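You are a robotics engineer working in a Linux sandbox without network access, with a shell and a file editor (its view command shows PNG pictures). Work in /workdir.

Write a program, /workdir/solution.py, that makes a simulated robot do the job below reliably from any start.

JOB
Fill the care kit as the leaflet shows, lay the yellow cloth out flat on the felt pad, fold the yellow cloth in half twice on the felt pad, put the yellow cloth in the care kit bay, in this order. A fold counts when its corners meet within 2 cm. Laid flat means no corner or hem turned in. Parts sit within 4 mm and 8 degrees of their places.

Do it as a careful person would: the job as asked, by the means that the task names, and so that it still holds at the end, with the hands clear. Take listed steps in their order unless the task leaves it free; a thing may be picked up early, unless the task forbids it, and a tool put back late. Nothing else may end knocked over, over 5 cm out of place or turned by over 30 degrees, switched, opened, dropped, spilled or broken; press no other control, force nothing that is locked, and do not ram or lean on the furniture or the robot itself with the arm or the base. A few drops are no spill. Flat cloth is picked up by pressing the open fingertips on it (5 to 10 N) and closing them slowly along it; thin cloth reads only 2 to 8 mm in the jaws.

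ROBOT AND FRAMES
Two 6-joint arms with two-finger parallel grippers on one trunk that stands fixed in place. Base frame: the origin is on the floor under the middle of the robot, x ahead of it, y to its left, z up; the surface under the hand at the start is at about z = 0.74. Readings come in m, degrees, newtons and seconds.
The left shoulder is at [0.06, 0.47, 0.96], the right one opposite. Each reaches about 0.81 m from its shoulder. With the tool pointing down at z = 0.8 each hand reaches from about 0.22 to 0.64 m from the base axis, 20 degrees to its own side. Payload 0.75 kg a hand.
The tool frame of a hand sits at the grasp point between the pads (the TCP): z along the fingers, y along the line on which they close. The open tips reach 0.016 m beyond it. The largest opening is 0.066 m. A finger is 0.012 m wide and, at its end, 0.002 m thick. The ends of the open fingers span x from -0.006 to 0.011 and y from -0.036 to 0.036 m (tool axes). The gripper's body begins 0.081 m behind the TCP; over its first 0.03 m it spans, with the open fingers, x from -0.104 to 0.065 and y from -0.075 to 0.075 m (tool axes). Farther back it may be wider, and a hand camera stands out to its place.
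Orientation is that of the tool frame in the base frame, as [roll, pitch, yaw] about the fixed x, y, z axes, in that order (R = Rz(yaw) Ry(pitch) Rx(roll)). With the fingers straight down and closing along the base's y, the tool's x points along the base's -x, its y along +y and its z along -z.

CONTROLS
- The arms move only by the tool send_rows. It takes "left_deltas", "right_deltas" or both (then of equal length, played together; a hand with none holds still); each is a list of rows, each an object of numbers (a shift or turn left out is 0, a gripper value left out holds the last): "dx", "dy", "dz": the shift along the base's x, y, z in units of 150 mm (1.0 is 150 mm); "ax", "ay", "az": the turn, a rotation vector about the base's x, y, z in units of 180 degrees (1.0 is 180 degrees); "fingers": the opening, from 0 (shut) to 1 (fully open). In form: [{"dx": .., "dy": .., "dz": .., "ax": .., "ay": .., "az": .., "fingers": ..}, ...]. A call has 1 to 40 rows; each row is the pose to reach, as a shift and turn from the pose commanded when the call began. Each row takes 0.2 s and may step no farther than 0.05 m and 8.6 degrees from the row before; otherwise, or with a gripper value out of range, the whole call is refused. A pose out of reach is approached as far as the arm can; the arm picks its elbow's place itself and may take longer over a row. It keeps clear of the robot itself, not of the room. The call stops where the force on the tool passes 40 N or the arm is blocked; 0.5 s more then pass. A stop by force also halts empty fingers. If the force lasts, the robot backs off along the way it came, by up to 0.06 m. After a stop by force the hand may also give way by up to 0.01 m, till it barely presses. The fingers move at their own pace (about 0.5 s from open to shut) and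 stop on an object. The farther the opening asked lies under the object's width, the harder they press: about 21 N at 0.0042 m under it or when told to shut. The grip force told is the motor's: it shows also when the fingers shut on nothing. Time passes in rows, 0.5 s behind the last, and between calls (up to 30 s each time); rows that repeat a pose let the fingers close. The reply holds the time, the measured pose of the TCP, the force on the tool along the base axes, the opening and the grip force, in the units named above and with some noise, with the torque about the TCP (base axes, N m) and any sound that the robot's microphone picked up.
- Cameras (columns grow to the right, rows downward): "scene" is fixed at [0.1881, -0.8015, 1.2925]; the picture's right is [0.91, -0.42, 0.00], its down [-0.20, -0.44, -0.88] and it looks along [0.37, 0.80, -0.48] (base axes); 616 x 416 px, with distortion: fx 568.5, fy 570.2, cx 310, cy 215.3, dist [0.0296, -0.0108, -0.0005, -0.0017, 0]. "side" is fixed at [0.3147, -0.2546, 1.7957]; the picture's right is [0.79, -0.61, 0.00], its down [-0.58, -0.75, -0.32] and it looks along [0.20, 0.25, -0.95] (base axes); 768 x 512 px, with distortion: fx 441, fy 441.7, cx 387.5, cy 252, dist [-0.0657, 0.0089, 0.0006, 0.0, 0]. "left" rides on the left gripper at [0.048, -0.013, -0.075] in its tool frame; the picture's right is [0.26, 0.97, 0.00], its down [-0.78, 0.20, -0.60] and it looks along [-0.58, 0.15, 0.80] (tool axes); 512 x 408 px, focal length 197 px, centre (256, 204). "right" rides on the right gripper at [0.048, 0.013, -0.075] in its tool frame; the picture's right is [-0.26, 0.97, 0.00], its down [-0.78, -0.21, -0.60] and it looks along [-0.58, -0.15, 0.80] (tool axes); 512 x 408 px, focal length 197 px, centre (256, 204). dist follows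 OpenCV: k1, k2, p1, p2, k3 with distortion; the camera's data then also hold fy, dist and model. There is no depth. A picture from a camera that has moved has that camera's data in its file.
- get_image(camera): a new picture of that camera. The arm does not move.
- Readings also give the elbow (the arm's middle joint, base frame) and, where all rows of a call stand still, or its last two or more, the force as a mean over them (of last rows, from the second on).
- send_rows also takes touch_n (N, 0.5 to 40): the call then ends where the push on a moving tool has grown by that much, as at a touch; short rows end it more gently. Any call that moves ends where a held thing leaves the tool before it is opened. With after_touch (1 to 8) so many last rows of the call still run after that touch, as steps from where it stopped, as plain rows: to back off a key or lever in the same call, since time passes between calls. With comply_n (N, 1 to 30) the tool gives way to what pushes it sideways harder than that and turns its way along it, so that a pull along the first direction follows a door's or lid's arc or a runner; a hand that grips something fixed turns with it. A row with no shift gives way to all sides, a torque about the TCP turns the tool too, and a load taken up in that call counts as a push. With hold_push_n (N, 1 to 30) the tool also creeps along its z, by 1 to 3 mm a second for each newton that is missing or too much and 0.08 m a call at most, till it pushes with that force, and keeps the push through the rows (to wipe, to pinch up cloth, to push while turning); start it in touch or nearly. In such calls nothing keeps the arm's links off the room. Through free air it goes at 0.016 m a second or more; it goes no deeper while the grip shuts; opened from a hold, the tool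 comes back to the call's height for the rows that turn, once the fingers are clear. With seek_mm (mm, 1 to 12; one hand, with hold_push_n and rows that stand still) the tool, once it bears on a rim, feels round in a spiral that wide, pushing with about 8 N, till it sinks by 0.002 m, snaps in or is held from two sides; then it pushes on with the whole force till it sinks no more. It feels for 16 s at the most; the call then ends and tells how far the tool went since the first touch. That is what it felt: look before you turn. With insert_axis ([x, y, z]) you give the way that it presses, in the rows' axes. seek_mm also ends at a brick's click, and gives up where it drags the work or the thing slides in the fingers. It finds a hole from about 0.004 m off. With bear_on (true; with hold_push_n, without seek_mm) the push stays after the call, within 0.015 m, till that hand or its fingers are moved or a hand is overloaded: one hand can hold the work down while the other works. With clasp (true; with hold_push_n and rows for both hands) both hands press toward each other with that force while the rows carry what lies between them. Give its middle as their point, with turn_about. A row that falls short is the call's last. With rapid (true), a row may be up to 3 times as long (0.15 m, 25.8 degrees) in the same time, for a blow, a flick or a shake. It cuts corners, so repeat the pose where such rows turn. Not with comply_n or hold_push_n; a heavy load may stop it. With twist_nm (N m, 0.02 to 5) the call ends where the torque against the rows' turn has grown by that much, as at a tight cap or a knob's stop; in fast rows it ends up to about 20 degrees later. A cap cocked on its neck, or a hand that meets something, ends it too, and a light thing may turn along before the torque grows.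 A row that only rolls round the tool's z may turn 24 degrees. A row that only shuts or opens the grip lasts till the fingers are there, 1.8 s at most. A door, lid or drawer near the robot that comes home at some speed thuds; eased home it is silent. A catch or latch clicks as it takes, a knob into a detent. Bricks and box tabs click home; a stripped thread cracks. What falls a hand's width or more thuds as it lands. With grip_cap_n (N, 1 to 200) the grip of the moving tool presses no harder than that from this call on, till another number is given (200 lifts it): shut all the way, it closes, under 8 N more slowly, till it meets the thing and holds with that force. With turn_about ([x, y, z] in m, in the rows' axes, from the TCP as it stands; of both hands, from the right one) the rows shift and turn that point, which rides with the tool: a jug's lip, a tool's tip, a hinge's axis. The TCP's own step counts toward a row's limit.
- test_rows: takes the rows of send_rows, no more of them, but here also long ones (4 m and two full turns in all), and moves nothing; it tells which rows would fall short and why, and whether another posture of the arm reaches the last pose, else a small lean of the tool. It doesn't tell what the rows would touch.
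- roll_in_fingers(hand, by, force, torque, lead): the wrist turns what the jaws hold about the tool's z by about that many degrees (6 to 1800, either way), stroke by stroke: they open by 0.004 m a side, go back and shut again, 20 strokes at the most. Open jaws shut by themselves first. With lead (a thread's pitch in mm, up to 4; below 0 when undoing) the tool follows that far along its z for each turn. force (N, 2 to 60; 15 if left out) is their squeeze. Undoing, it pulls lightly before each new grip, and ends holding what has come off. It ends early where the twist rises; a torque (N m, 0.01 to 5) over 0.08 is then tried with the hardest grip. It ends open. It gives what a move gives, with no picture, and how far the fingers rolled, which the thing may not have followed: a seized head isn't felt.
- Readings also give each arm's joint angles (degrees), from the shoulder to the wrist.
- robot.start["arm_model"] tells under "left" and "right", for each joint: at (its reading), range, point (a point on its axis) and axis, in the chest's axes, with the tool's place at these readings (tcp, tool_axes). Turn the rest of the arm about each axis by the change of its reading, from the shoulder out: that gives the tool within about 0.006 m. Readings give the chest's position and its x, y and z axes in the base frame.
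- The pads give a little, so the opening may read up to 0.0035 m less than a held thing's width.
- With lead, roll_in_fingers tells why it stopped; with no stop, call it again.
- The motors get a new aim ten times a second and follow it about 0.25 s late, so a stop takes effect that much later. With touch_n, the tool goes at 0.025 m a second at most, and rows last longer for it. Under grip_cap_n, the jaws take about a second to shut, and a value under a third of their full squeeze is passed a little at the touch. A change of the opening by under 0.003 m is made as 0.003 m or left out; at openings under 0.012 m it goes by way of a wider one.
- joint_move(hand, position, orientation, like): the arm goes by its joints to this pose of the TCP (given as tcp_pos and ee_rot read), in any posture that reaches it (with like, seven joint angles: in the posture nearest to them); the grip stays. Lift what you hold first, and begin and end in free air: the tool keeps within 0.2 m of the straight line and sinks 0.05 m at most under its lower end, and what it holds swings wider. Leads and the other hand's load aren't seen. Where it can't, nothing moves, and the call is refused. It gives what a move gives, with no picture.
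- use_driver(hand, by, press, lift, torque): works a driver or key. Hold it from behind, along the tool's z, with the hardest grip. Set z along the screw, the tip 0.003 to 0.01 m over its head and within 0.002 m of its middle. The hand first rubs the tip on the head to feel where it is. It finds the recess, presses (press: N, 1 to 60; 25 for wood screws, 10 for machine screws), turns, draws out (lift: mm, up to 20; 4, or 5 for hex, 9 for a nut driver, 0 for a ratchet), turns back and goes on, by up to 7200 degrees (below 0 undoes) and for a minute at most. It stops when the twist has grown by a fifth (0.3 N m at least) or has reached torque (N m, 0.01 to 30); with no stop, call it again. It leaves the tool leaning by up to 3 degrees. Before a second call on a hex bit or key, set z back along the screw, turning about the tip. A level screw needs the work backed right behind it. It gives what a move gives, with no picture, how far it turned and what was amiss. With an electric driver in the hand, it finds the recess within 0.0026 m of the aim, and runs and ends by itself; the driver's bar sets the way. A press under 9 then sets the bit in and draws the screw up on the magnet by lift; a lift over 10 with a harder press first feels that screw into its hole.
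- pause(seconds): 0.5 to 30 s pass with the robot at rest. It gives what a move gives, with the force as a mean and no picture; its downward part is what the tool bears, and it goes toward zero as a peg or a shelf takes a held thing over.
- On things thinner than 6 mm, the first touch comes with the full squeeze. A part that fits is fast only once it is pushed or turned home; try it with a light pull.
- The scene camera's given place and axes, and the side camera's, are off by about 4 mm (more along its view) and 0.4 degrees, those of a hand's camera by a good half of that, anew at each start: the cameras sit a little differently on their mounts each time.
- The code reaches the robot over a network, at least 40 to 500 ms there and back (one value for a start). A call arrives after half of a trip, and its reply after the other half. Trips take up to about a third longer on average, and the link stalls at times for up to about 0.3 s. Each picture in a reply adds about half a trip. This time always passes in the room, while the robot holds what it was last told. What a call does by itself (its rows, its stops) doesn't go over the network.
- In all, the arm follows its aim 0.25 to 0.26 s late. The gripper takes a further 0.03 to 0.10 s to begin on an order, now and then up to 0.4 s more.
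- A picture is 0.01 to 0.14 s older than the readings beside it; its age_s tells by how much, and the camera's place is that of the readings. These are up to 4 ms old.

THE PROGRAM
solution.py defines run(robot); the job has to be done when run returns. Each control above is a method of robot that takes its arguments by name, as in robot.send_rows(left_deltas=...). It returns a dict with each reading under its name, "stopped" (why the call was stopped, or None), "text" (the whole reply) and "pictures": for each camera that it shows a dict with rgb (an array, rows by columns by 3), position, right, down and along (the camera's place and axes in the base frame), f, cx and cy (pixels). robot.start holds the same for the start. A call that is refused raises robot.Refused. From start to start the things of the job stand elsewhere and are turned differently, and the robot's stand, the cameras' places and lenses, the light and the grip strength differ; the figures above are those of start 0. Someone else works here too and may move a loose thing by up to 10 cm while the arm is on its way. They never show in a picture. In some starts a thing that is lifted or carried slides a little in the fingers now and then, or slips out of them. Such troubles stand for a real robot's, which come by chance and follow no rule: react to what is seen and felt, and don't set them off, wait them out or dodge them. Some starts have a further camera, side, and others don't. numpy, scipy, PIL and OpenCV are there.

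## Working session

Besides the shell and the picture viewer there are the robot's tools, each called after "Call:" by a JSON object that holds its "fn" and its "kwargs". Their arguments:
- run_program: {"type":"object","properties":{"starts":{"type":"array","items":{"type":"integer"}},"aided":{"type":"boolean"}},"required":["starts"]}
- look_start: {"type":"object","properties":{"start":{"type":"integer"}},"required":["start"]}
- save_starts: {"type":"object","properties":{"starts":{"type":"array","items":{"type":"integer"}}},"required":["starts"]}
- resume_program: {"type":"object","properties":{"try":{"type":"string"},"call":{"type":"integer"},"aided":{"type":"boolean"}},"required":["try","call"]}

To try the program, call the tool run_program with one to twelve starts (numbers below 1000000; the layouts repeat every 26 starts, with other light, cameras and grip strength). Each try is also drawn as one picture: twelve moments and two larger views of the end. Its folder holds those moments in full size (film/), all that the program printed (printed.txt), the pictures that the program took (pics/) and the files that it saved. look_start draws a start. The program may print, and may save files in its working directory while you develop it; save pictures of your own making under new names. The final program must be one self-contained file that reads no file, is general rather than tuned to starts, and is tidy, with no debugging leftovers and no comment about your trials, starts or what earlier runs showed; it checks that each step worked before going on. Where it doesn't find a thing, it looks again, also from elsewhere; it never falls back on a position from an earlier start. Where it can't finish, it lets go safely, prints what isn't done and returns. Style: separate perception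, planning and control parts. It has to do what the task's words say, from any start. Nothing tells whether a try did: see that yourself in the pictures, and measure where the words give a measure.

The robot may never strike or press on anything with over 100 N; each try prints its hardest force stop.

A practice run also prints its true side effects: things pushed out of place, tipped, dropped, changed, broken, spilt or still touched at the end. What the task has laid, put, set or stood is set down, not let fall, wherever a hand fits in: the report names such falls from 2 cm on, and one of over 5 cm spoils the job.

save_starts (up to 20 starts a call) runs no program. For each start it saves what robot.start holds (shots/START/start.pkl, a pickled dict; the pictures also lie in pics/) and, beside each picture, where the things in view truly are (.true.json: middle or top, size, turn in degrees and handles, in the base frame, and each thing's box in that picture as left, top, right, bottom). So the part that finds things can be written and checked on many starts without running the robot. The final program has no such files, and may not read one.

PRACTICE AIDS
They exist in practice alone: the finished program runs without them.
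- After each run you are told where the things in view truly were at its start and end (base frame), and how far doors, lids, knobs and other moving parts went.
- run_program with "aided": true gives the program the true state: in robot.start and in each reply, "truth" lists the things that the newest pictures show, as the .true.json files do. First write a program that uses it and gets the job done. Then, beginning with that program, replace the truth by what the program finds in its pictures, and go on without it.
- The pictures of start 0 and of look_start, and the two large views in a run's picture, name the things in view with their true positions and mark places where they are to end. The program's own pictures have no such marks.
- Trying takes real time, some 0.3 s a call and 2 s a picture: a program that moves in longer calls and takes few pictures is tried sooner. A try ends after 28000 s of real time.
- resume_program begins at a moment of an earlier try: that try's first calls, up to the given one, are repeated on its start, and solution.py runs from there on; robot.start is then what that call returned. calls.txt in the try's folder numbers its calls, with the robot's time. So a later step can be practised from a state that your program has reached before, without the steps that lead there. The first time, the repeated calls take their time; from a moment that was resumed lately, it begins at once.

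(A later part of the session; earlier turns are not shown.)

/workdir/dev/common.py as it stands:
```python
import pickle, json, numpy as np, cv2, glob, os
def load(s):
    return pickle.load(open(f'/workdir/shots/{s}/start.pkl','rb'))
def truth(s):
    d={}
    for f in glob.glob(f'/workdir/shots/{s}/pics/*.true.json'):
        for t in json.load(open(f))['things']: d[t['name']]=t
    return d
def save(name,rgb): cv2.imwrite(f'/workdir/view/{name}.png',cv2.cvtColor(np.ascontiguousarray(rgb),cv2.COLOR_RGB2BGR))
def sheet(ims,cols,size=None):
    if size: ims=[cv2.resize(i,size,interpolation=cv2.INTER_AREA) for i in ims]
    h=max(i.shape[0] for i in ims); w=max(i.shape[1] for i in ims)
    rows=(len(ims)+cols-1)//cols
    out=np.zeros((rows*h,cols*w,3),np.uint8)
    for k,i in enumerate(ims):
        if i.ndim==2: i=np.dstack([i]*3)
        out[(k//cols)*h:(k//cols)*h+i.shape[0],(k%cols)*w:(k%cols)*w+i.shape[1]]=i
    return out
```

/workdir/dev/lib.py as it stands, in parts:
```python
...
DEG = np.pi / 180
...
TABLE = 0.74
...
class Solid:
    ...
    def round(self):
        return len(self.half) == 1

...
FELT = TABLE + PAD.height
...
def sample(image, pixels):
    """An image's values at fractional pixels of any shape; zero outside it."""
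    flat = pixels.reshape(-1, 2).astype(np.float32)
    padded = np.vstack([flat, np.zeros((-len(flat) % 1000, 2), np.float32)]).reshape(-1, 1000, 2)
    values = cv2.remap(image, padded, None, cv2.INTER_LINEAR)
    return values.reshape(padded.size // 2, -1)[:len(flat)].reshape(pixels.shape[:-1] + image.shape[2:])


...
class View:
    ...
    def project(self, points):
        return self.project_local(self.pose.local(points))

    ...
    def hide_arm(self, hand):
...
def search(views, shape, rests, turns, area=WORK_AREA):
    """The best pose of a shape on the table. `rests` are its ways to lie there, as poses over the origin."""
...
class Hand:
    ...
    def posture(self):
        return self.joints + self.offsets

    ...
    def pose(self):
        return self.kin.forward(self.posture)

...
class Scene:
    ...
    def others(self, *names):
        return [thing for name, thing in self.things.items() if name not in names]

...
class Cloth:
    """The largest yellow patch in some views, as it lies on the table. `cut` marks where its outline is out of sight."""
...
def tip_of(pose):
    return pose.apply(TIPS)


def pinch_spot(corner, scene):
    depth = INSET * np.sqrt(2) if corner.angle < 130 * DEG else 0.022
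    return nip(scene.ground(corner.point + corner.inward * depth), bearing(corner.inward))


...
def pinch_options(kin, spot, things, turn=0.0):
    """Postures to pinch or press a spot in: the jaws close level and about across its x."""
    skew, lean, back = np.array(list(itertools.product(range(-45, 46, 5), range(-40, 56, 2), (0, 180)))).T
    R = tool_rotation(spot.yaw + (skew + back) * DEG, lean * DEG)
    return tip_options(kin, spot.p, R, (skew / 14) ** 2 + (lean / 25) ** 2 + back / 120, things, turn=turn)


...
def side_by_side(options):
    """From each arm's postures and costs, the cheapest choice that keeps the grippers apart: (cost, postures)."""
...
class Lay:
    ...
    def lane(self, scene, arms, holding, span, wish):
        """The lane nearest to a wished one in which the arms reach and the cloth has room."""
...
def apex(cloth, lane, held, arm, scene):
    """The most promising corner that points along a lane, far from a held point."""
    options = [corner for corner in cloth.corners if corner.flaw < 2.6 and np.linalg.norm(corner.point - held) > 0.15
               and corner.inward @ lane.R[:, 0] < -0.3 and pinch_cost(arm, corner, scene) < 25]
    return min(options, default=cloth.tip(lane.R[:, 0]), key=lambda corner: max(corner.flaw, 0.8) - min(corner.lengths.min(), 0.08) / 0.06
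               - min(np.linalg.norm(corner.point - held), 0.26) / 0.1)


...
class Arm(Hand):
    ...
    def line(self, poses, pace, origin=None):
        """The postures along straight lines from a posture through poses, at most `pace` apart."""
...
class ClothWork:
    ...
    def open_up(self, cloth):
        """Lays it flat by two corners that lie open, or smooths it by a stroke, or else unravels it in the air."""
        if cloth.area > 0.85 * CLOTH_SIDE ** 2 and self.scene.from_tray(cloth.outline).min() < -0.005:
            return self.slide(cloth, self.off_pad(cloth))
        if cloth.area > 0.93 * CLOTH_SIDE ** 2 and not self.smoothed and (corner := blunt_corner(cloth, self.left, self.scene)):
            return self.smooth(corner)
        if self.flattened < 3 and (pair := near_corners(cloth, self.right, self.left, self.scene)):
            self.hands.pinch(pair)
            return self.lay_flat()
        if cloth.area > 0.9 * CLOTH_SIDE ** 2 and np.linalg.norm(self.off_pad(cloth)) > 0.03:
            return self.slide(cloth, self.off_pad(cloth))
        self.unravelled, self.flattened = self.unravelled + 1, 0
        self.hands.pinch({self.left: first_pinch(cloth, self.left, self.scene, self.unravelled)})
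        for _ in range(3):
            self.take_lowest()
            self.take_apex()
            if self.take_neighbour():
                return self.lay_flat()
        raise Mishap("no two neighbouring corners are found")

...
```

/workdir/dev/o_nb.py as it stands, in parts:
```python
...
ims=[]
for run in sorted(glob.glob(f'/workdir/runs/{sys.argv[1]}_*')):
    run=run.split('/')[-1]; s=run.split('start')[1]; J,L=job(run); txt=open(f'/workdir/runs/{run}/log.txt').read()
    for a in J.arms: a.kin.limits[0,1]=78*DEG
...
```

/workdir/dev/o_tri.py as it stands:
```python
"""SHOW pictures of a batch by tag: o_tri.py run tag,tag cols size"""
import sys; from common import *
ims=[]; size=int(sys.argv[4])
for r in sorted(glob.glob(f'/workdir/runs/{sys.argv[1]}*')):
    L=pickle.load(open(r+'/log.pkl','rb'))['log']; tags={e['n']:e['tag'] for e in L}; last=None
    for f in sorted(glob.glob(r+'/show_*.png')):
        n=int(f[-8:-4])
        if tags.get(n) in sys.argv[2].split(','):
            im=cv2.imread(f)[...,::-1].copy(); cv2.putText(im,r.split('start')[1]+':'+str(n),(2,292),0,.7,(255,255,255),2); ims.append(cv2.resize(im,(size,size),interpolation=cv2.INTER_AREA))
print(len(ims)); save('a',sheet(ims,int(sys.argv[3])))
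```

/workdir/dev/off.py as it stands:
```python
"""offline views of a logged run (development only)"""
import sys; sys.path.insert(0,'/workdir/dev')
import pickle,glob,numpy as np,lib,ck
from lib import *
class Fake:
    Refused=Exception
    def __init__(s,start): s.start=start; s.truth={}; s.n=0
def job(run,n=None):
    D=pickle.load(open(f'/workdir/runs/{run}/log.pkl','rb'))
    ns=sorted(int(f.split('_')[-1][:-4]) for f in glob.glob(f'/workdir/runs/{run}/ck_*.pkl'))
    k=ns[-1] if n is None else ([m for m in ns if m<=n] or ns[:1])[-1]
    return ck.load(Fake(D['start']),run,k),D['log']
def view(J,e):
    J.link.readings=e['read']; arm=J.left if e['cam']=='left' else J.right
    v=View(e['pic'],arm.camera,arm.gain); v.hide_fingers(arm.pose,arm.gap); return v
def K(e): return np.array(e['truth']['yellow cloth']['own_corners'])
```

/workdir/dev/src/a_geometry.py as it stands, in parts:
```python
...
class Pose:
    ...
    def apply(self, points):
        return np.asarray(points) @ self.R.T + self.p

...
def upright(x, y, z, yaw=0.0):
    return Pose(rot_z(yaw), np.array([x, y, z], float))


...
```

View /workdir/view/a.png

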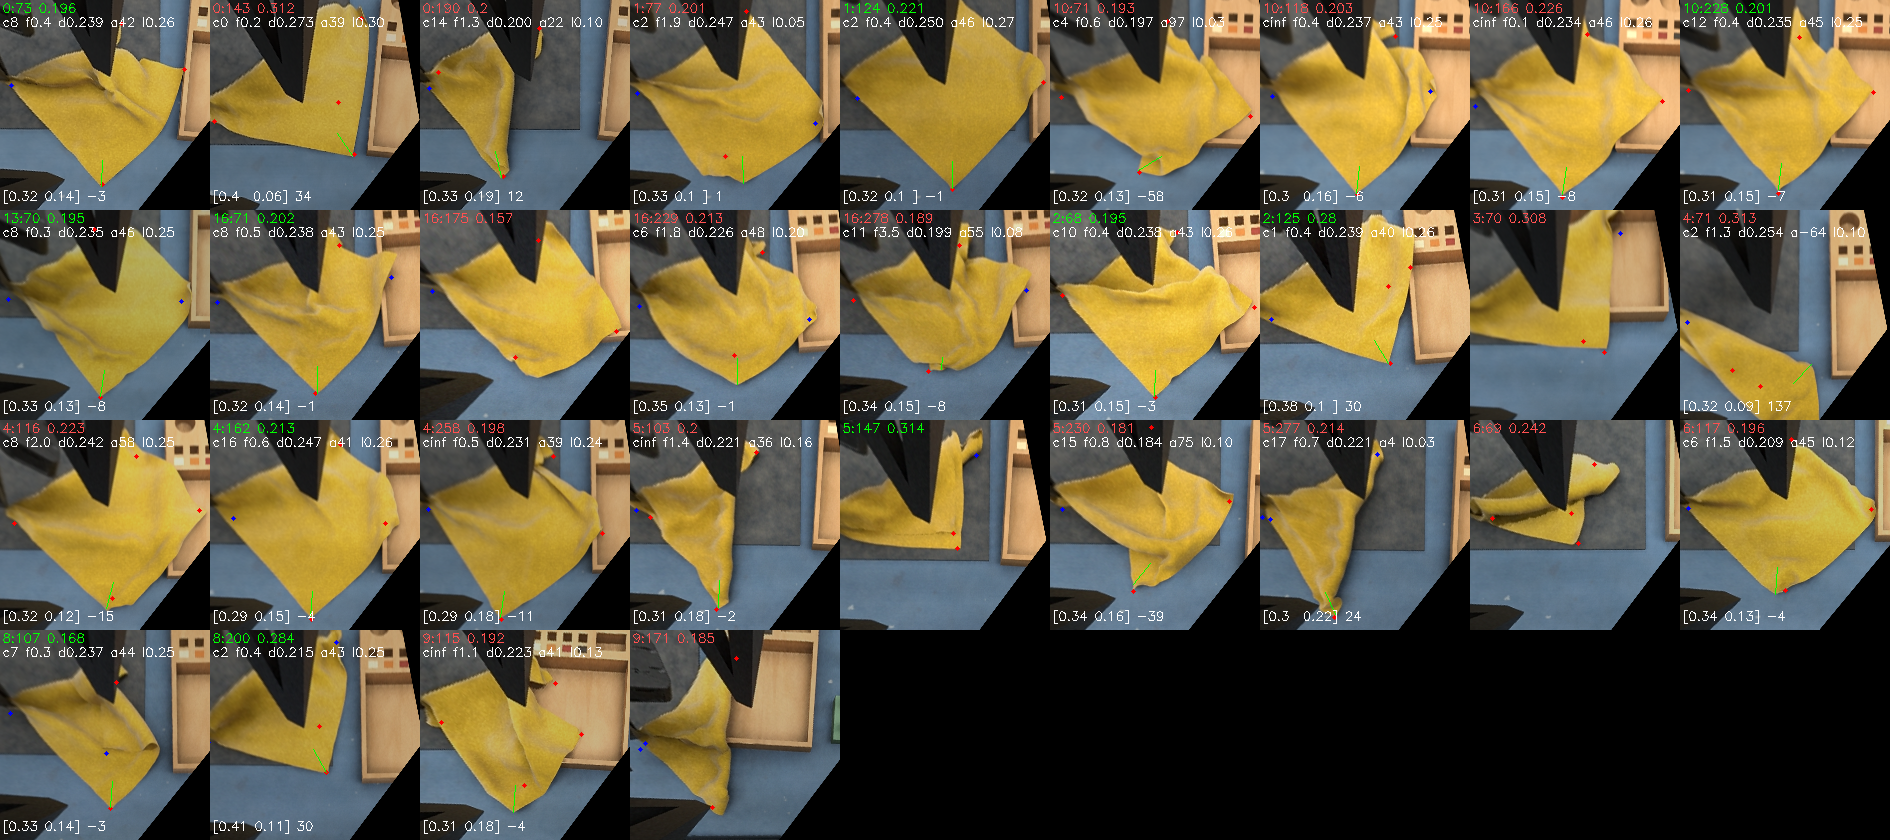

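```bash
cd /workdir; python dev/o_tri.py 101 lay_flat,smooth,slide 7 270; grep -h "^shape" runs/101_start{1,2,8}/log.txt | awk '$2>0.85' | cut -c7-135
```

```text
10
0.954 [295. 277.] [280, 256, 277, 265] 0.92 [0.4, inf, 2.1, 0.6] [[3, -1], [16, -5], [13, -2], [1, 1]] (0.95, [[0, 0, 0], [-196, 
0.976 [280. 282.] [275, 277, 263, 270] 0.97 [0.9, 1.2, 0.5, 0.3] [[-2, 2], [8, -2], [4, 1], [4, 0]] (0.99, [[0, 0, 0], [-197, 188
0.968 [281. 281.] [276, 266, 275, 275] 0.96 [0.7, 1.4, 0.4, 0.5] [[-1, -2], [10, -5], [9, 9], [3, 1]] (0.97, [[0, 0, 0], [-178, 1
0.976 [279. 282.] [272, 276, 268, 273] 0.97 [0.5, 1.1, 1.2, 0.2] [[1, 1], [6, -5], [-4, 5], [2, 0]] (0.98, [[0, 0, 0], [8, 266, -
0.974 [281. 280.] [277, 279, 265, 271] 0.97 [0.5, 0.8, 1.5, 0.4] [[0, -2], [8, -5], [-5, 4], [2, 2]] (0.98, [[0, 0, 0], [17, 270,
0.972 [283. 280.] [278, 264, 273, 277] 0.96 [0.4, 1.0, 0.7, 0.5] [[0, -1], [8, -5], [11, 0], [1, 1]] (0.96, [[0, 0, 0], [12, 258,
0.946 [283. 277.] [271, 223, 284, 271] 0.95 [0.4, 0.7, 1.9, 0.4] [[0, 4], [9, 1], [50, 11], [-6, 4]] (0.95, [[0, 0, 0], [-22, 212
0.938 [283. 276.] [272, 220, 279, 271] 0.94 [0.4, 0.7, 1.7, 0.4] [[0, 3], [10, 2], [53, 9], [-5, 4]] (0.94, [[0, 0, 0], [-30, 212
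0.956 [281. 276.] [269, 237, 279, 271] 0.96 [0.3, 0.6, 2.6, 0.4] [[1, 2], [8, 3], [29, -1], [-5, 2]] (0.97, [[0, 0, 0], [6, 239, 
0.945 [278. 276.] [273, 269, 241, 271] 0.97 [0.2, 0.6, 2.3, 0.4] [[1, 4], [9, 2], [4, 34], [-5, 4]] (0.95, [[0, 0, 0], [0, 237, -
0.938 [280. 275.] [266, 269, 270, 263] 0.96 [0.9, 0.7, 0.4, 0.6] [[1, 1], [2, -10], [4, -3], [4, 2]] (0.94, [[0, 0, 0], [5, 262, 
```

View /workdir/view/a.png

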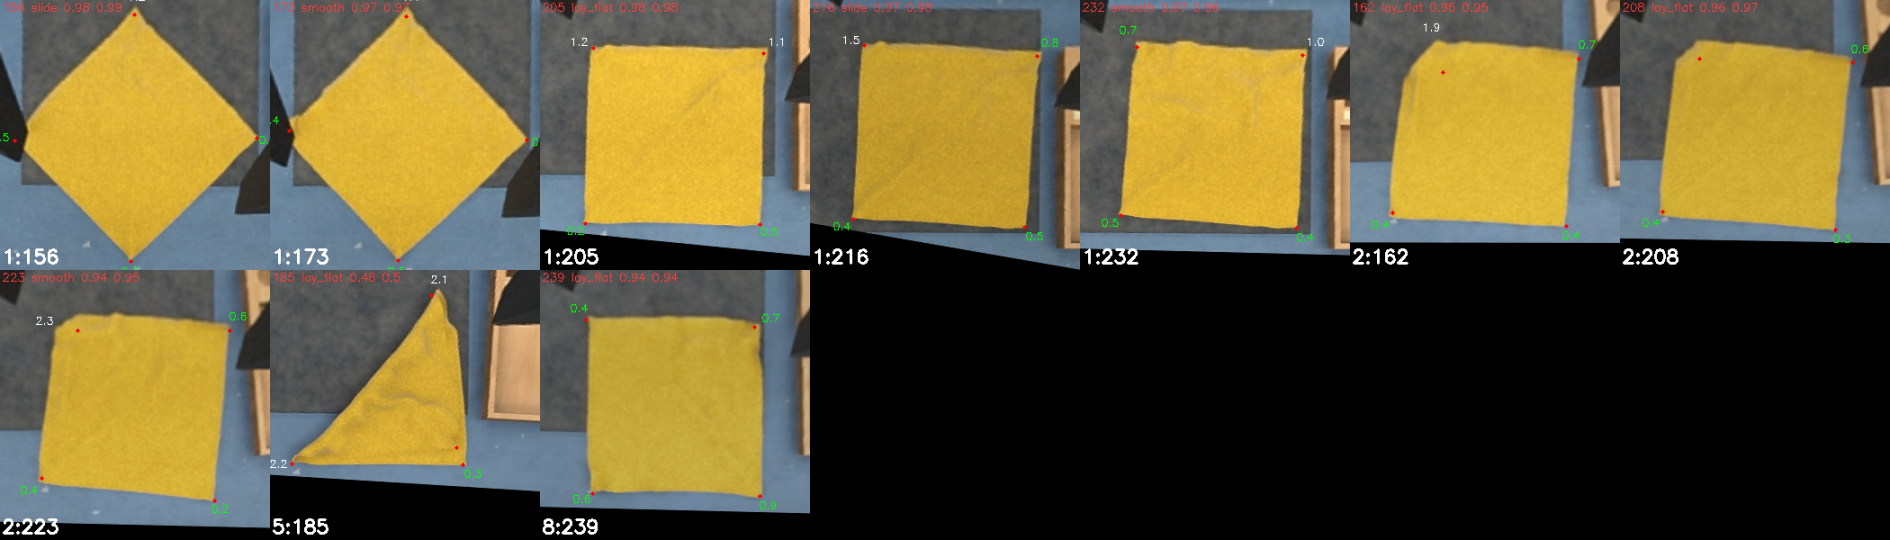

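```bash
cd /workdir; cat > dev/o_ap.py <<'E'
from off import *
from common import save,sheet
import re,sys
lib.LOG=lambda *a:None
ims=[]
for run in sorted(glob.glob(f'/workdir/runs/{sys.argv[1]}_*')):
    run=run.split('/')[-1]; s=run.split('start')[1]; J,L=job(run); txt=open(f'/workdir/runs/{run}/log.txt').read()
    for a in J.arms: a.kin.limits[0,1]=78*DEG
    for m in re.finditer(r'\[(\d+)\] t=\d+ take_apex\n.*?span (\S+)\nlane \[ *(\S+) +(\S+) +\S+ *\] (\S+)',txt,re.S):
        n=int(m[1]); es=[e for e in L if e['n']>n and e['tag']=='take_apex' and e['cam']=='left']
        if not es or es[0]['n']>n+25: continue
        nx=re.search(r'span (\S+)|MISHAP',txt[m.end():])
        e=es[0]; v=view(J,e); v.hide_arm(J.right); c=Cloth([v],J.scene); lane=upright(float(m[3]),float(m[4]),TABLE,int(m[5])*DEG); held=tip_of(J.right.pose)
        k=apex(c,lane,held,J.left,J.scene)
        size,half=200,.2; mid=lane.apply([.1,0.0,0])
        g=np.stack(np.meshgrid(np.linspace(mid[1]+half,mid[1]-half,size),np.linspace(mid[0]+half,mid[0]-half,size)),-1)[...,::-1]; g=np.dstack([g,np.full((size,size),FELT)])
        im=np.clip(sample(v.rgb,v.project(g))*.85,0,255).astype(np.uint8).copy()
        px=lambda p:tuple(np.round([(mid[1]+half-p[1])/2/half*(size-1),(mid[0]+half-p[0])/2/half*(size-1)]).astype(int).tolist())
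        for i,q in enumerate(K(e)): cv2.putText(im,str(i),np.add(px(q),[-4,4]).tolist(),0,.4,(255,0,0),1)
        T=lambda t,y,col=(255,255,255):cv2.putText(im,t,(2,y),0,.42,col,1)
        T(f"{s}:{n} {m[2]} > {nx and nx[1]} f{k.flaw:.1f}",12)
        cv2.line(im,px(k.point),px(pinch_spot(k,J.scene).p),(0,255,0),1)
        ims.append(im)
save('a',sheet(ims,9))
E
python dev/o_ap.py 101; grep -B5 "pose on the way" runs/101_start6/log.txt | cut -c1-100 | head -8
```

```text
lane [0.33  0.136 0.743] 0 0.0
  span 0.309
lane [0.33  0.136 0.743] 0 0.0
   reg left tray r0 sup 0.78 n 66 chi 0.2
  choose 6.0 [[41.0, 63.0, 45.0, 4.0, 84.0, 18.0]]
MISHAP a pose on the way is out of reach
--
  span 0.258
```

View /workdir/view/a.png

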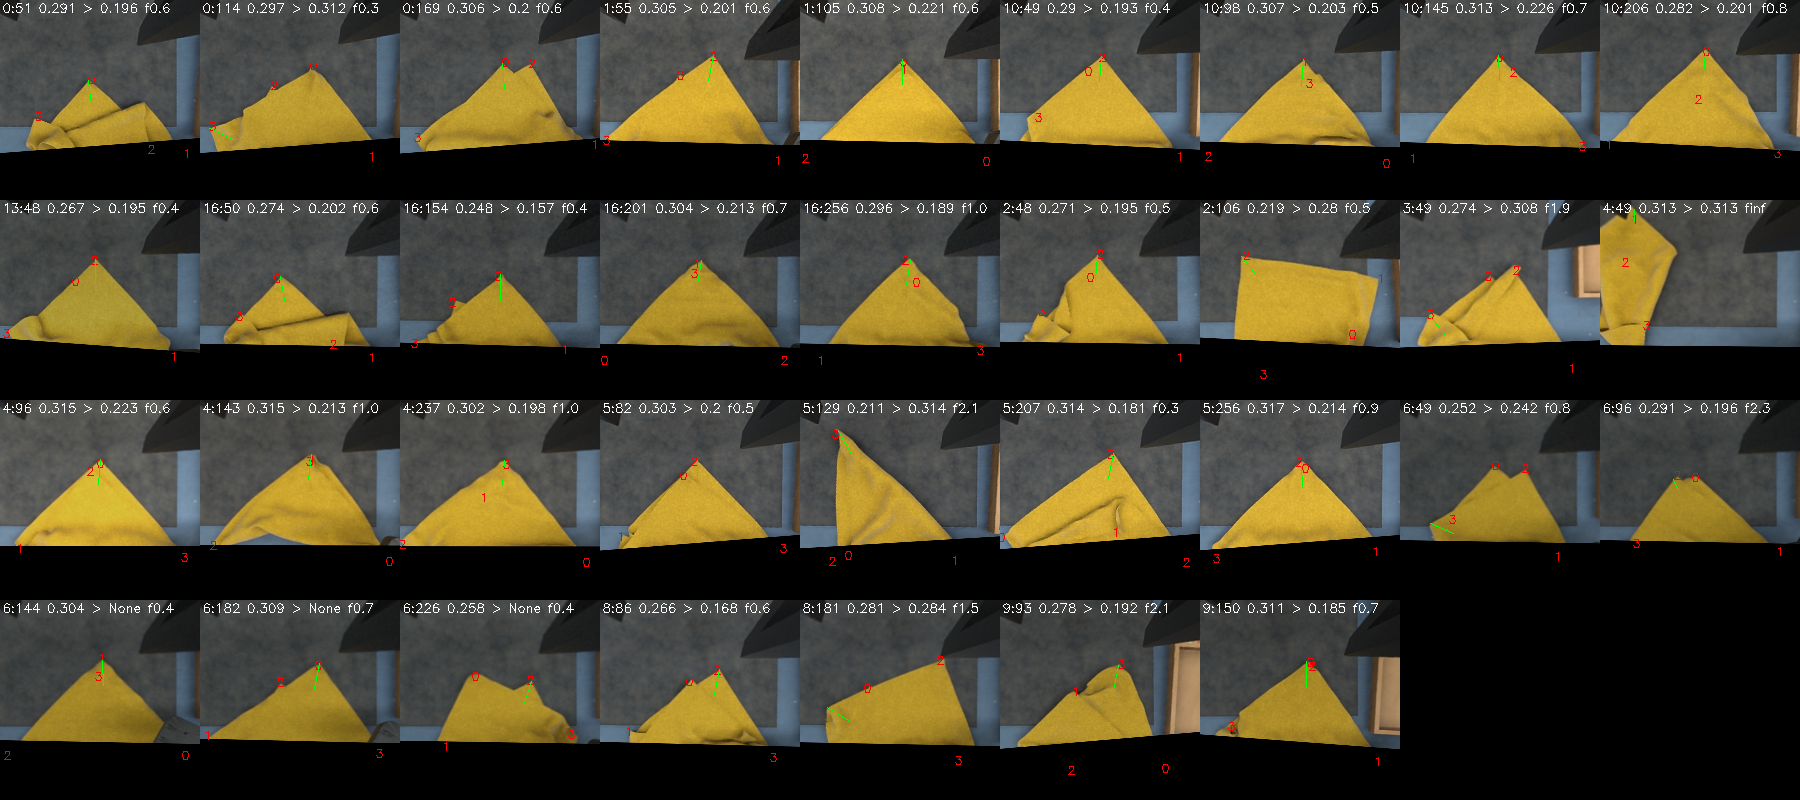

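```bash
cd /workdir; sed -n '/^\[37\]/,/^\[83\]/p' runs/101_start4/log.txt | grep -v reg | cut -c1-120; cat > dev/o_t.py <<'E'
from off import *
lib.LOG=lambda *a:None
J,L=job('101_start4')
for e in L:
    if 40<e['n']<95: print(e['n'],e['tag'],e['cam'],e['read']['left_finger_gap'],e['read']['right_finger_gap'],e['read']['right_finger_force'],np.round(e['read']['right_tcp_pos'],2),K(e).round(2).tolist()[1])
J,L=job('101_start6')
e=[e for e in L if e['n']>182 and e['tag']=='take_apex' and e['cam']=='left'][0]; v=view(J,e); v.hide_arm(J.right); c=Cloth([v],J.scene); k=apex(c,upright(.33,.136,FELT),tip_of(J.right.pose),J.left,J.scene)
sp=pinch_spot(k,J.scene); print(sp.p,sp.yaw/DEG,J.right.posture/DEG,J.right.pose.p)
P,C=pinch_options(J.left.kin,sp,J.scene.others('pad'),135*DEG); print((P[:4]/DEG).round(),C[:4],len(C))
print(side_by_side({J.right:(J.right.posture[None],np.zeros(1)),J.left:(P,C)}))
E
python dev/o_t.py
```

```text
[37] t=61 take_lowest
lane [0.306 0.068 0.743] 64 1.4
  choose 1.7 [[62.0, 66.0, 43.0, 2.0, 39.0, -4.0]]
  pinch right 0.2 [-13, -17, -7] [4.0, 0.0, 4.0] gap 0.0015
[49] t=90 take_apex
lane [0.328 0.228 0.743] -1 0.1
  span 0.313
lane [0.338 0.238 0.743] -1 0.0
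  choose 4.0 [[15.0, 42.0, 93.0, -26.0, 24.0, -134.0]]
  pinch left None [16, 4, -4] [2.0, 4.0, 3.0] gap 0.0026
[71] t=137 take_neighbour
lane [0.417 0.007 0.743] 54 3.5
  span 0.313
lane [0.417 0.007 0.743] 54 3.5
[83] t=163 take_lowest
42 take_lowest right 0.0015 0.0659 0.2 [0.31 0.08 0.93] [0.36, 0.1, 0.74]
45 take_lowest right 0.0015 0.0422 0.0 [0.37 0.12 0.83] [0.36, 0.1, 0.74]
55 hang scene 0.0015 0.0007 0.1 [0.59 0.1  1.02] [0.6, 0.33, 0.74]
63 take_apex left 0.0659 0.0007 0.0 [0.33 0.08 0.77] [0.6, 0.36, 0.74]
66 take_apex left 0.0418 0.0007 0.1 [0.33 0.08 0.77] [0.6, 0.36, 0.74]
74 hang scene 0.0022 0.0007 0.1 [ 0.49 -0.15  1.05] [0.24, 0.04, 1.02]
83 take_neighbour right 0.0026 0.0659 0.0 [0.28 0.08 0.94] [0.44, 0.29, 0.76]
89 take_lowest right 0.0022 0.0659 0.1 [0.3  0.07 0.93] [0.44, 0.36, 0.85]
92 take_lowest right 0.0022 0.0422 0.0 [0.31 0.13 0.82] [0.44, 0.36, 0.86]
[0.45344746 0.10729343 0.743     ] 168.1093307209509 [59.2321897  43.75069575 80.31460093  0.13520826 47.67334163 -0.98211701] [ 0.3297141  -0.01655872  0.76986596]
[[  49.   42.   90.  -26.   34. -118.]
 [  48.   43.   88.  -22.   36. -122.]
 [  48.   43.   86.  -19.   38. -126.]
 [  49.   42.   91.  -31.   33. -114.]] [2.42676176 2.42715337 2.44882414 2.45421247] 300
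(np.float64(5.963459164424919), {<lib.Arm object at 0x7f64c3b6f5c0>: array([ 1.03379673,  0.76359369,  1.40175422,  0.00235983,  0.83205678,
       -0.01714118]), <lib.Arm object at 0x7f64c36f1d10>: array([0.71967582, 1.05576166, 0.85692983, 0.0584617 , 1.39406033,
       0.32256561])})
```

```bash
cd /workdir/dev; wc -l src/*.py; cat src/g_cloth.py
```

```text
   196 src/a_geometry.py
   295 src/b_models.py
   606 src/c_perception.py
   156 src/c_sight.py
   203 src/d_planning.py
   280 src/d_zcloth.py
   160 src/e_control.py
   179 src/e_zcloth.py
   157 src/f_job.py
   241 src/g_cloth.py
  2473 total


# ======================================================================================
# The job: the cloth
# ======================================================================================


class ClothWork:
    """Looks at the cloth, takes the one step that its state asks for, and looks again.

    `stage` is the last state that was seen on the pad: None, or the number of folds."""

    def __init__(self, job):
        self.job, self.scene = job, job.scene
        self.left, self.right = self.arms = job.arms
        self.hands = Pinches(job.scene, job.travel)
        self.around, self.stage, self.unravelled, self.flattened, self.smoothed = None, None, 0, 0, False

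    @property
    def pad(self):
        pose = self.scene.things["pad"].pose
        return upright(*pose.p[:2], FELT, wrap(pose.yaw, np.pi))

    @property
    def bay(self):
        pose = self.scene.things["tray"].pose @ upright(*BAY.centre, BAY.bottom)
        return upright(*pose.p, wrap(pose.yaw, np.pi / 2))

    def on_pad(self, x=0.0, y=0.0, yaw=0.0):
        """A pose relative to where the middle of the flat cloth's near hem is to lie."""
        return self.pad @ upright(*(np.array([0.014 + x, 0.016 + CLOTH_SIDE / 2 + y]) - PAD.solids[0].half), 0, yaw)

    def off_pad(self, cloth):
        """A shift toward where all of the cloth is well on the pad, first away from the tray; none if it lies on it."""
        points, half = self.pad.local(cloth.outline)[:, :2], np.array(PAD.solids[0].half)
        if (np.abs(points) < half - 0.001).all():
            return np.zeros(3)
        ahead, aside = np.maximum(0, 0.012 - half - points.min(0)) - np.maximum(0, points.max(0) + 0.012 - half)
        return self.pad.R @ [ahead * (aside < 0.03), aside, 0]

    def view(self, arm, target, distance):
        """A view from above, square to the table, with the other hand blanked out."""
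        other = self.job.other(arm)
        turn = -15 - bearing(target - arm.kin.shoulder) / DEG if arm is self.left else 0
        view = self.job.look_at(arm, target, distance, turn, -5, alone=other not in self.hands.grips)
        view.hide_arm(other)
        return view

    def look(self, around, distance=0.5):
        """The cloth, from as many views as it takes to see all of it."""
        views, places = [], [around, self.pad.p, self.pad.p - [0.22, 0, 0], self.bay.p]
        while places and len(views) < 5:
            place = places.pop(0)
            arm = self.right if place[1] < self.bay.p[1] + 0.07 else self.left
            arm = self.job.other(arm) if arm in self.hands.grips else arm
            views.append(self.view(arm, place, distance))
            cloth = Cloth(views, self.scene)
            if cloth.found and (not cloth.cut.any() or self.hands.grips or len(views) == 5):
                SHOW(cloth, views)
                return cloth
            if cloth.found:
                places.insert(0, cloth.outline[cloth.cut].mean(0))
        raise Mishap("the cloth is not found")

    def step(self):
        """Tells whether the cloth lies folded in the bay, and otherwise brings it a step nearer to that."""
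        if self.around is None:
            self.around = self.pad.p
            self.scene.table_edge = table_edge(self.view(self.left, self.pad.p - [0.25, 0, 0], 0.4))
        cloth = self.look(self.around, 0.5 if self.stage is None else 0.36)
        self.around, folds = cloth.middle, cloth.folds()
        if folds is None or (folds > 0 and (self.stage is None or folds > self.stage + 1)):
            self.stage = None
            self.open_up(cloth)
        elif folds == 0 and self.stage != 0 and self.off_pad(cloth).any():
            self.slide(cloth, self.off_pad(cloth))
        elif folds == 2 and cloth.beyond(self.bay, BAY.half) < 0.012:
            return True
        else:
            self.stage = folds
            (self.fold_once, self.fold_again, self.stow)[folds](cloth)
        return False

    def lay(self, lay, wish):
        """Lifts the cloth, draws it taut if both hands hold it, and lays it down in the lane nearest to a wished one."""
        hands, both = self.hands, len(self.hands.grips) == 2
        span = np.clip(hands.span - 0.005, 0.12, 0.3) * both
        lane = lay.lane(self.scene, self.arms, hands.grips, span, wish)
        self.around = lane.apply([np.mean(lay.area, axis=0)[0], 0, 0])
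        top = lay.stops(lane, hands.grips, span)[0]
        hands.carry([halfway(hands.now(), top), top], pace=0.035)
        if both:
            span = hands.stretch(self.left, self.right)
            lane = lay.lane(self.scene, self.arms, hands.grips, span, wish)
            hands.carry(lay.stops(lane, hands.grips, span)[:1])
        self.job.link.call("pause", seconds=0.5)
        hands.carry(lay.stops(lane, hands.grips, span)[1:])
        return lane

    def put_down(self):
        """Lets go of the cloth, after lowering it if it hangs."""
        hands = self.hands
        for arm in [arm for arm in hands.grips if not hands.holds(arm)]:
            hands.release(arm, push=0)
            self.job.park(arm)
        with suppress(Mishap):
            if any(spot.p[2] > FELT + 0.15 for spot in hands.now().values()):
                self.lay(TRIANGLE if len(hands.grips) == 2 else TRAIL, self.on_pad(-0.06))
        with suppress(Mishap):
            if any(spot.p[2] > FELT + 0.04 for spot in hands.now().values()):
                hands.carry([{arm: spot.raised(FELT + 0.03 - spot.p[2]) for arm, spot in hands.now().items()}])
        hands.release(*hands.grips, push=0)

    def slide(self, cloth, shift):
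        """One stroke that draws the flat cloth along, by the edge or the corner that leads."""
        box, sides = cloth.box()
        way = unit(box.R.T @ shift)
        handle = way / np.max(np.abs(way[:2]) / (sides / 2 - 0.025))
        start = box.apply(handle - way * 0.035 * np.abs(np.sin(2 * bearing(way))))
        stroke = unit(shift) * min(np.linalg.norm(shift) + 0.01, 0.15)
        LOG("  slide", start.round(3), shift.round(3), round(box.yaw / DEG))
        self.hands.slide(self.left, cloth, start, start + stroke)
        self.around = cloth.middle + stroke

    # ---- laying it out

    def open_up(self, cloth):
        """Lays it flat by two corners that lie open, or smooths it by a stroke, or else unravels it in the air."""
        if cloth.area > 0.85 * CLOTH_SIDE ** 2 and self.scene.from_tray(cloth.outline).min() < -0.005:
            return self.slide(cloth, self.off_pad(cloth))
        if cloth.area > 0.93 * CLOTH_SIDE ** 2 and not self.smoothed and (corner := blunt_corner(cloth, self.left, self.scene)):
            return self.smooth(corner)
        if self.flattened < 3 and (pair := near_corners(cloth, self.right, self.left, self.scene)):
            self.hands.pinch(pair)
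            return self.lay_flat()
        if cloth.area > 0.9 * CLOTH_SIDE ** 2 and np.linalg.norm(self.off_pad(cloth)) > 0.03:
            return self.slide(cloth, self.off_pad(cloth))
        self.unravelled, self.flattened = self.unravelled + 1, 0
        self.hands.pinch({self.left: first_pinch(cloth, self.left, self.scene, self.unravelled)})
        for _ in range(3):
            self.take_lowest()
            self.take_apex()
            if self.take_neighbour():
                return self.lay_flat()
        raise Mishap("no two neighbouring corners are found")

    def take_lowest(self):
        """Trails the cloth down from the left hand; the right hand takes the end that lands first."""
        self.job.park(self.right)
        lane = self.lay(TRAIL, self.on_pad(-0.02, -0.16, 65 * DEG))
        self.hands.pinch({self.right: self.look(lane.apply([0.06, 0, 0]), 0.28).tip(-lane.R[:, 0])})

    def take_apex(self):
        """Lays the cloth down from any two points; the left hand takes the corner that comes to lie open."""
        lane = self.lay(TRIANGLE, self.on_pad(-0.06))
        self.hands.release(self.left, push=0)
        corner = apex(self.look(lane.apply([0.15, 0.03, 0]), 0.36), lane, tip_of(self.right.pose), self.left, self.scene)
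        self.hands.pinch({self.left: corner}, turn=135 * DEG)

    def take_neighbour(self):
        """Lays the hem down that hangs from the left hand; the right hand takes its other corner, if it lies open."""
        lane = self.lay(SLANT, self.on_pad(0, -0.12, 55 * DEG))
        self.hands.release(self.right, push=0)
        spot = self.hands.now()[self.left]
        self.hands.carry([{self.left: spot.shifted(lane.R @ [0.11, 0, -0.025])}])
        cloth = self.look(spot.p - 0.1 * lane.R[:, 0] - 0.05 * UP, 0.28)
        corner = neighbour(cloth, tip_of(self.left.pose), self.right, self.scene)
        if corner:
            self.hands.pinch({self.right: corner})
        return corner is not None

    def smooth(self, corner):
        """Lifts a corner that is turned in, so that it falls open, and lays it down again."""
        self.smoothed = True
        self.hands.pinch({self.left: corner})
        spot = self.hands.now()[self.left]
        self.hands.carry([{self.left: spot.shifted(spot.R @ [0.03, 0, 0.03])}, {self.left: spot.raised(-0.015)}])
        self.hands.release(self.left)

    def lay_flat(self):
        self.flattened, self.smoothed = self.flattened + 1, False
        self.lay(FLAT, self.on_pad())
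        self.hands.release(*self.arms)

    # ---- folding it

    def fold_once(self, cloth):
        """Lifts the near corners, lays half of the cloth down again, and brings them down on the other two."""
        right, _, _, left = cloth.quadrangle()
        if pinch_cost(self.right, right, self.scene) > 12:
            outward = (pinch_spot(right, self.scene).p - self.right.kin.shoulder) * [1, 1, 0]
            return self.slide(cloth, -unit([1, 0.5, 0]) * max(0.01, 1.3 * (np.linalg.norm(outward) - 0.71)))
        self.hands.pinch({self.right: right, self.left: left})
        for _ in range(4):
            if hem := self.lower_hem(self.lay(HALF, self.on_pad(0.02, 0.01))):
                self.hands.carry(ONTO_HEM.stops(hem, self.arms, self.hands.span), pace=0.015)
                LOG("  over", REL())
                return self.hands.release(*self.arms)
        raise Mishap("the lower corners don't lie open")

    def lower_hem(self, lane):
        """The lane at the middle of the hem that lies; None unless the left hand's camera sees both corners open."""
        below, aim = {}, self.left.pose.R
        for arm, side, turn, lean, tilt in ((self.left, 1, -85, -28, 5), (self.right, -1, -60, 40, 15)):
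            self.hands.turn(self.left, lane.R @ rot_y(tilt * DEG) @ tool_rotation(turn * DEG, lean * DEG))
            view = self.scene.look(self.left)
            view.hide_arm(self.right)
            below[arm] = Cloth([view], self.scene).corner_near(lane.apply([0, side * CLOTH_SIDE / 2, 0]), 0.06)
        self.hands.turn(self.left, aim)
        LOG("  below", [corner and ((lane.local(corner.point) * 1000).round().tolist(), round(float(corner.flaw), 1), TRUE(corner.point)) for corner in below.values()])
        if not all(corner and corner.flaw < 1.4 for corner in below.values()):
            return None
        hem = below[self.right].point - below[self.left].point
        middle = below[self.left].point + unit(hem) * (CLOTH_SIDE / 2 - 0.002)
        return upright(*middle[:2], FELT, bearing(hem) + np.pi / 2) if np.linalg.norm(hem) > CLOTH_SIDE - 0.018 else None

    def fold_again(self, cloth):
        """Scoops up the right end of the strip, and turns it over onto the left end."""
        start, stops = arch(cloth, self.scene)
        self.hands.scoop(self.left, cloth, start, 1.3 * DEG)
        self.hands.carry([{self.left: stop} for stop in stops])
        self.hands.release(self.left, gap=0.03, outward=-1)
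        self.around = (cloth.middle + stops[-1].p) / 2

    # ---- stowing it

    def stow(self, cloth):
        """Scoops up the last crease, and draws the folded cloth after it toward the bay and over its rim."""
        near, far = (corner.point for corner in cloth.quadrangle()[:2])
        inward = unit(np.cross(UP, far - near))
        start = nip(self.scene.ground((near + far) / 2 + inward * BITE), bearing(inward))
        arm, stops = drag(start, self.bay, self.right, self.left, self.hands.obstacles)
        LOG("  stow", arm.hand, [self.bay.local(stop.p).round(3).tolist() for stop in stops])
        self.hands.scoop(arm, cloth, start, 3 * DEG, gap=2 * BITE)
        self.hands.carry([{arm: stop} for stop in stops], pace=0.015)
        self.hands.release(arm, gap=0.03, push=2)
        self.around = stops[-1].apply([CLOTH_SIDE / 4 - BITE, 0, 0])


def SHOW(cloth, views):
    pass
```

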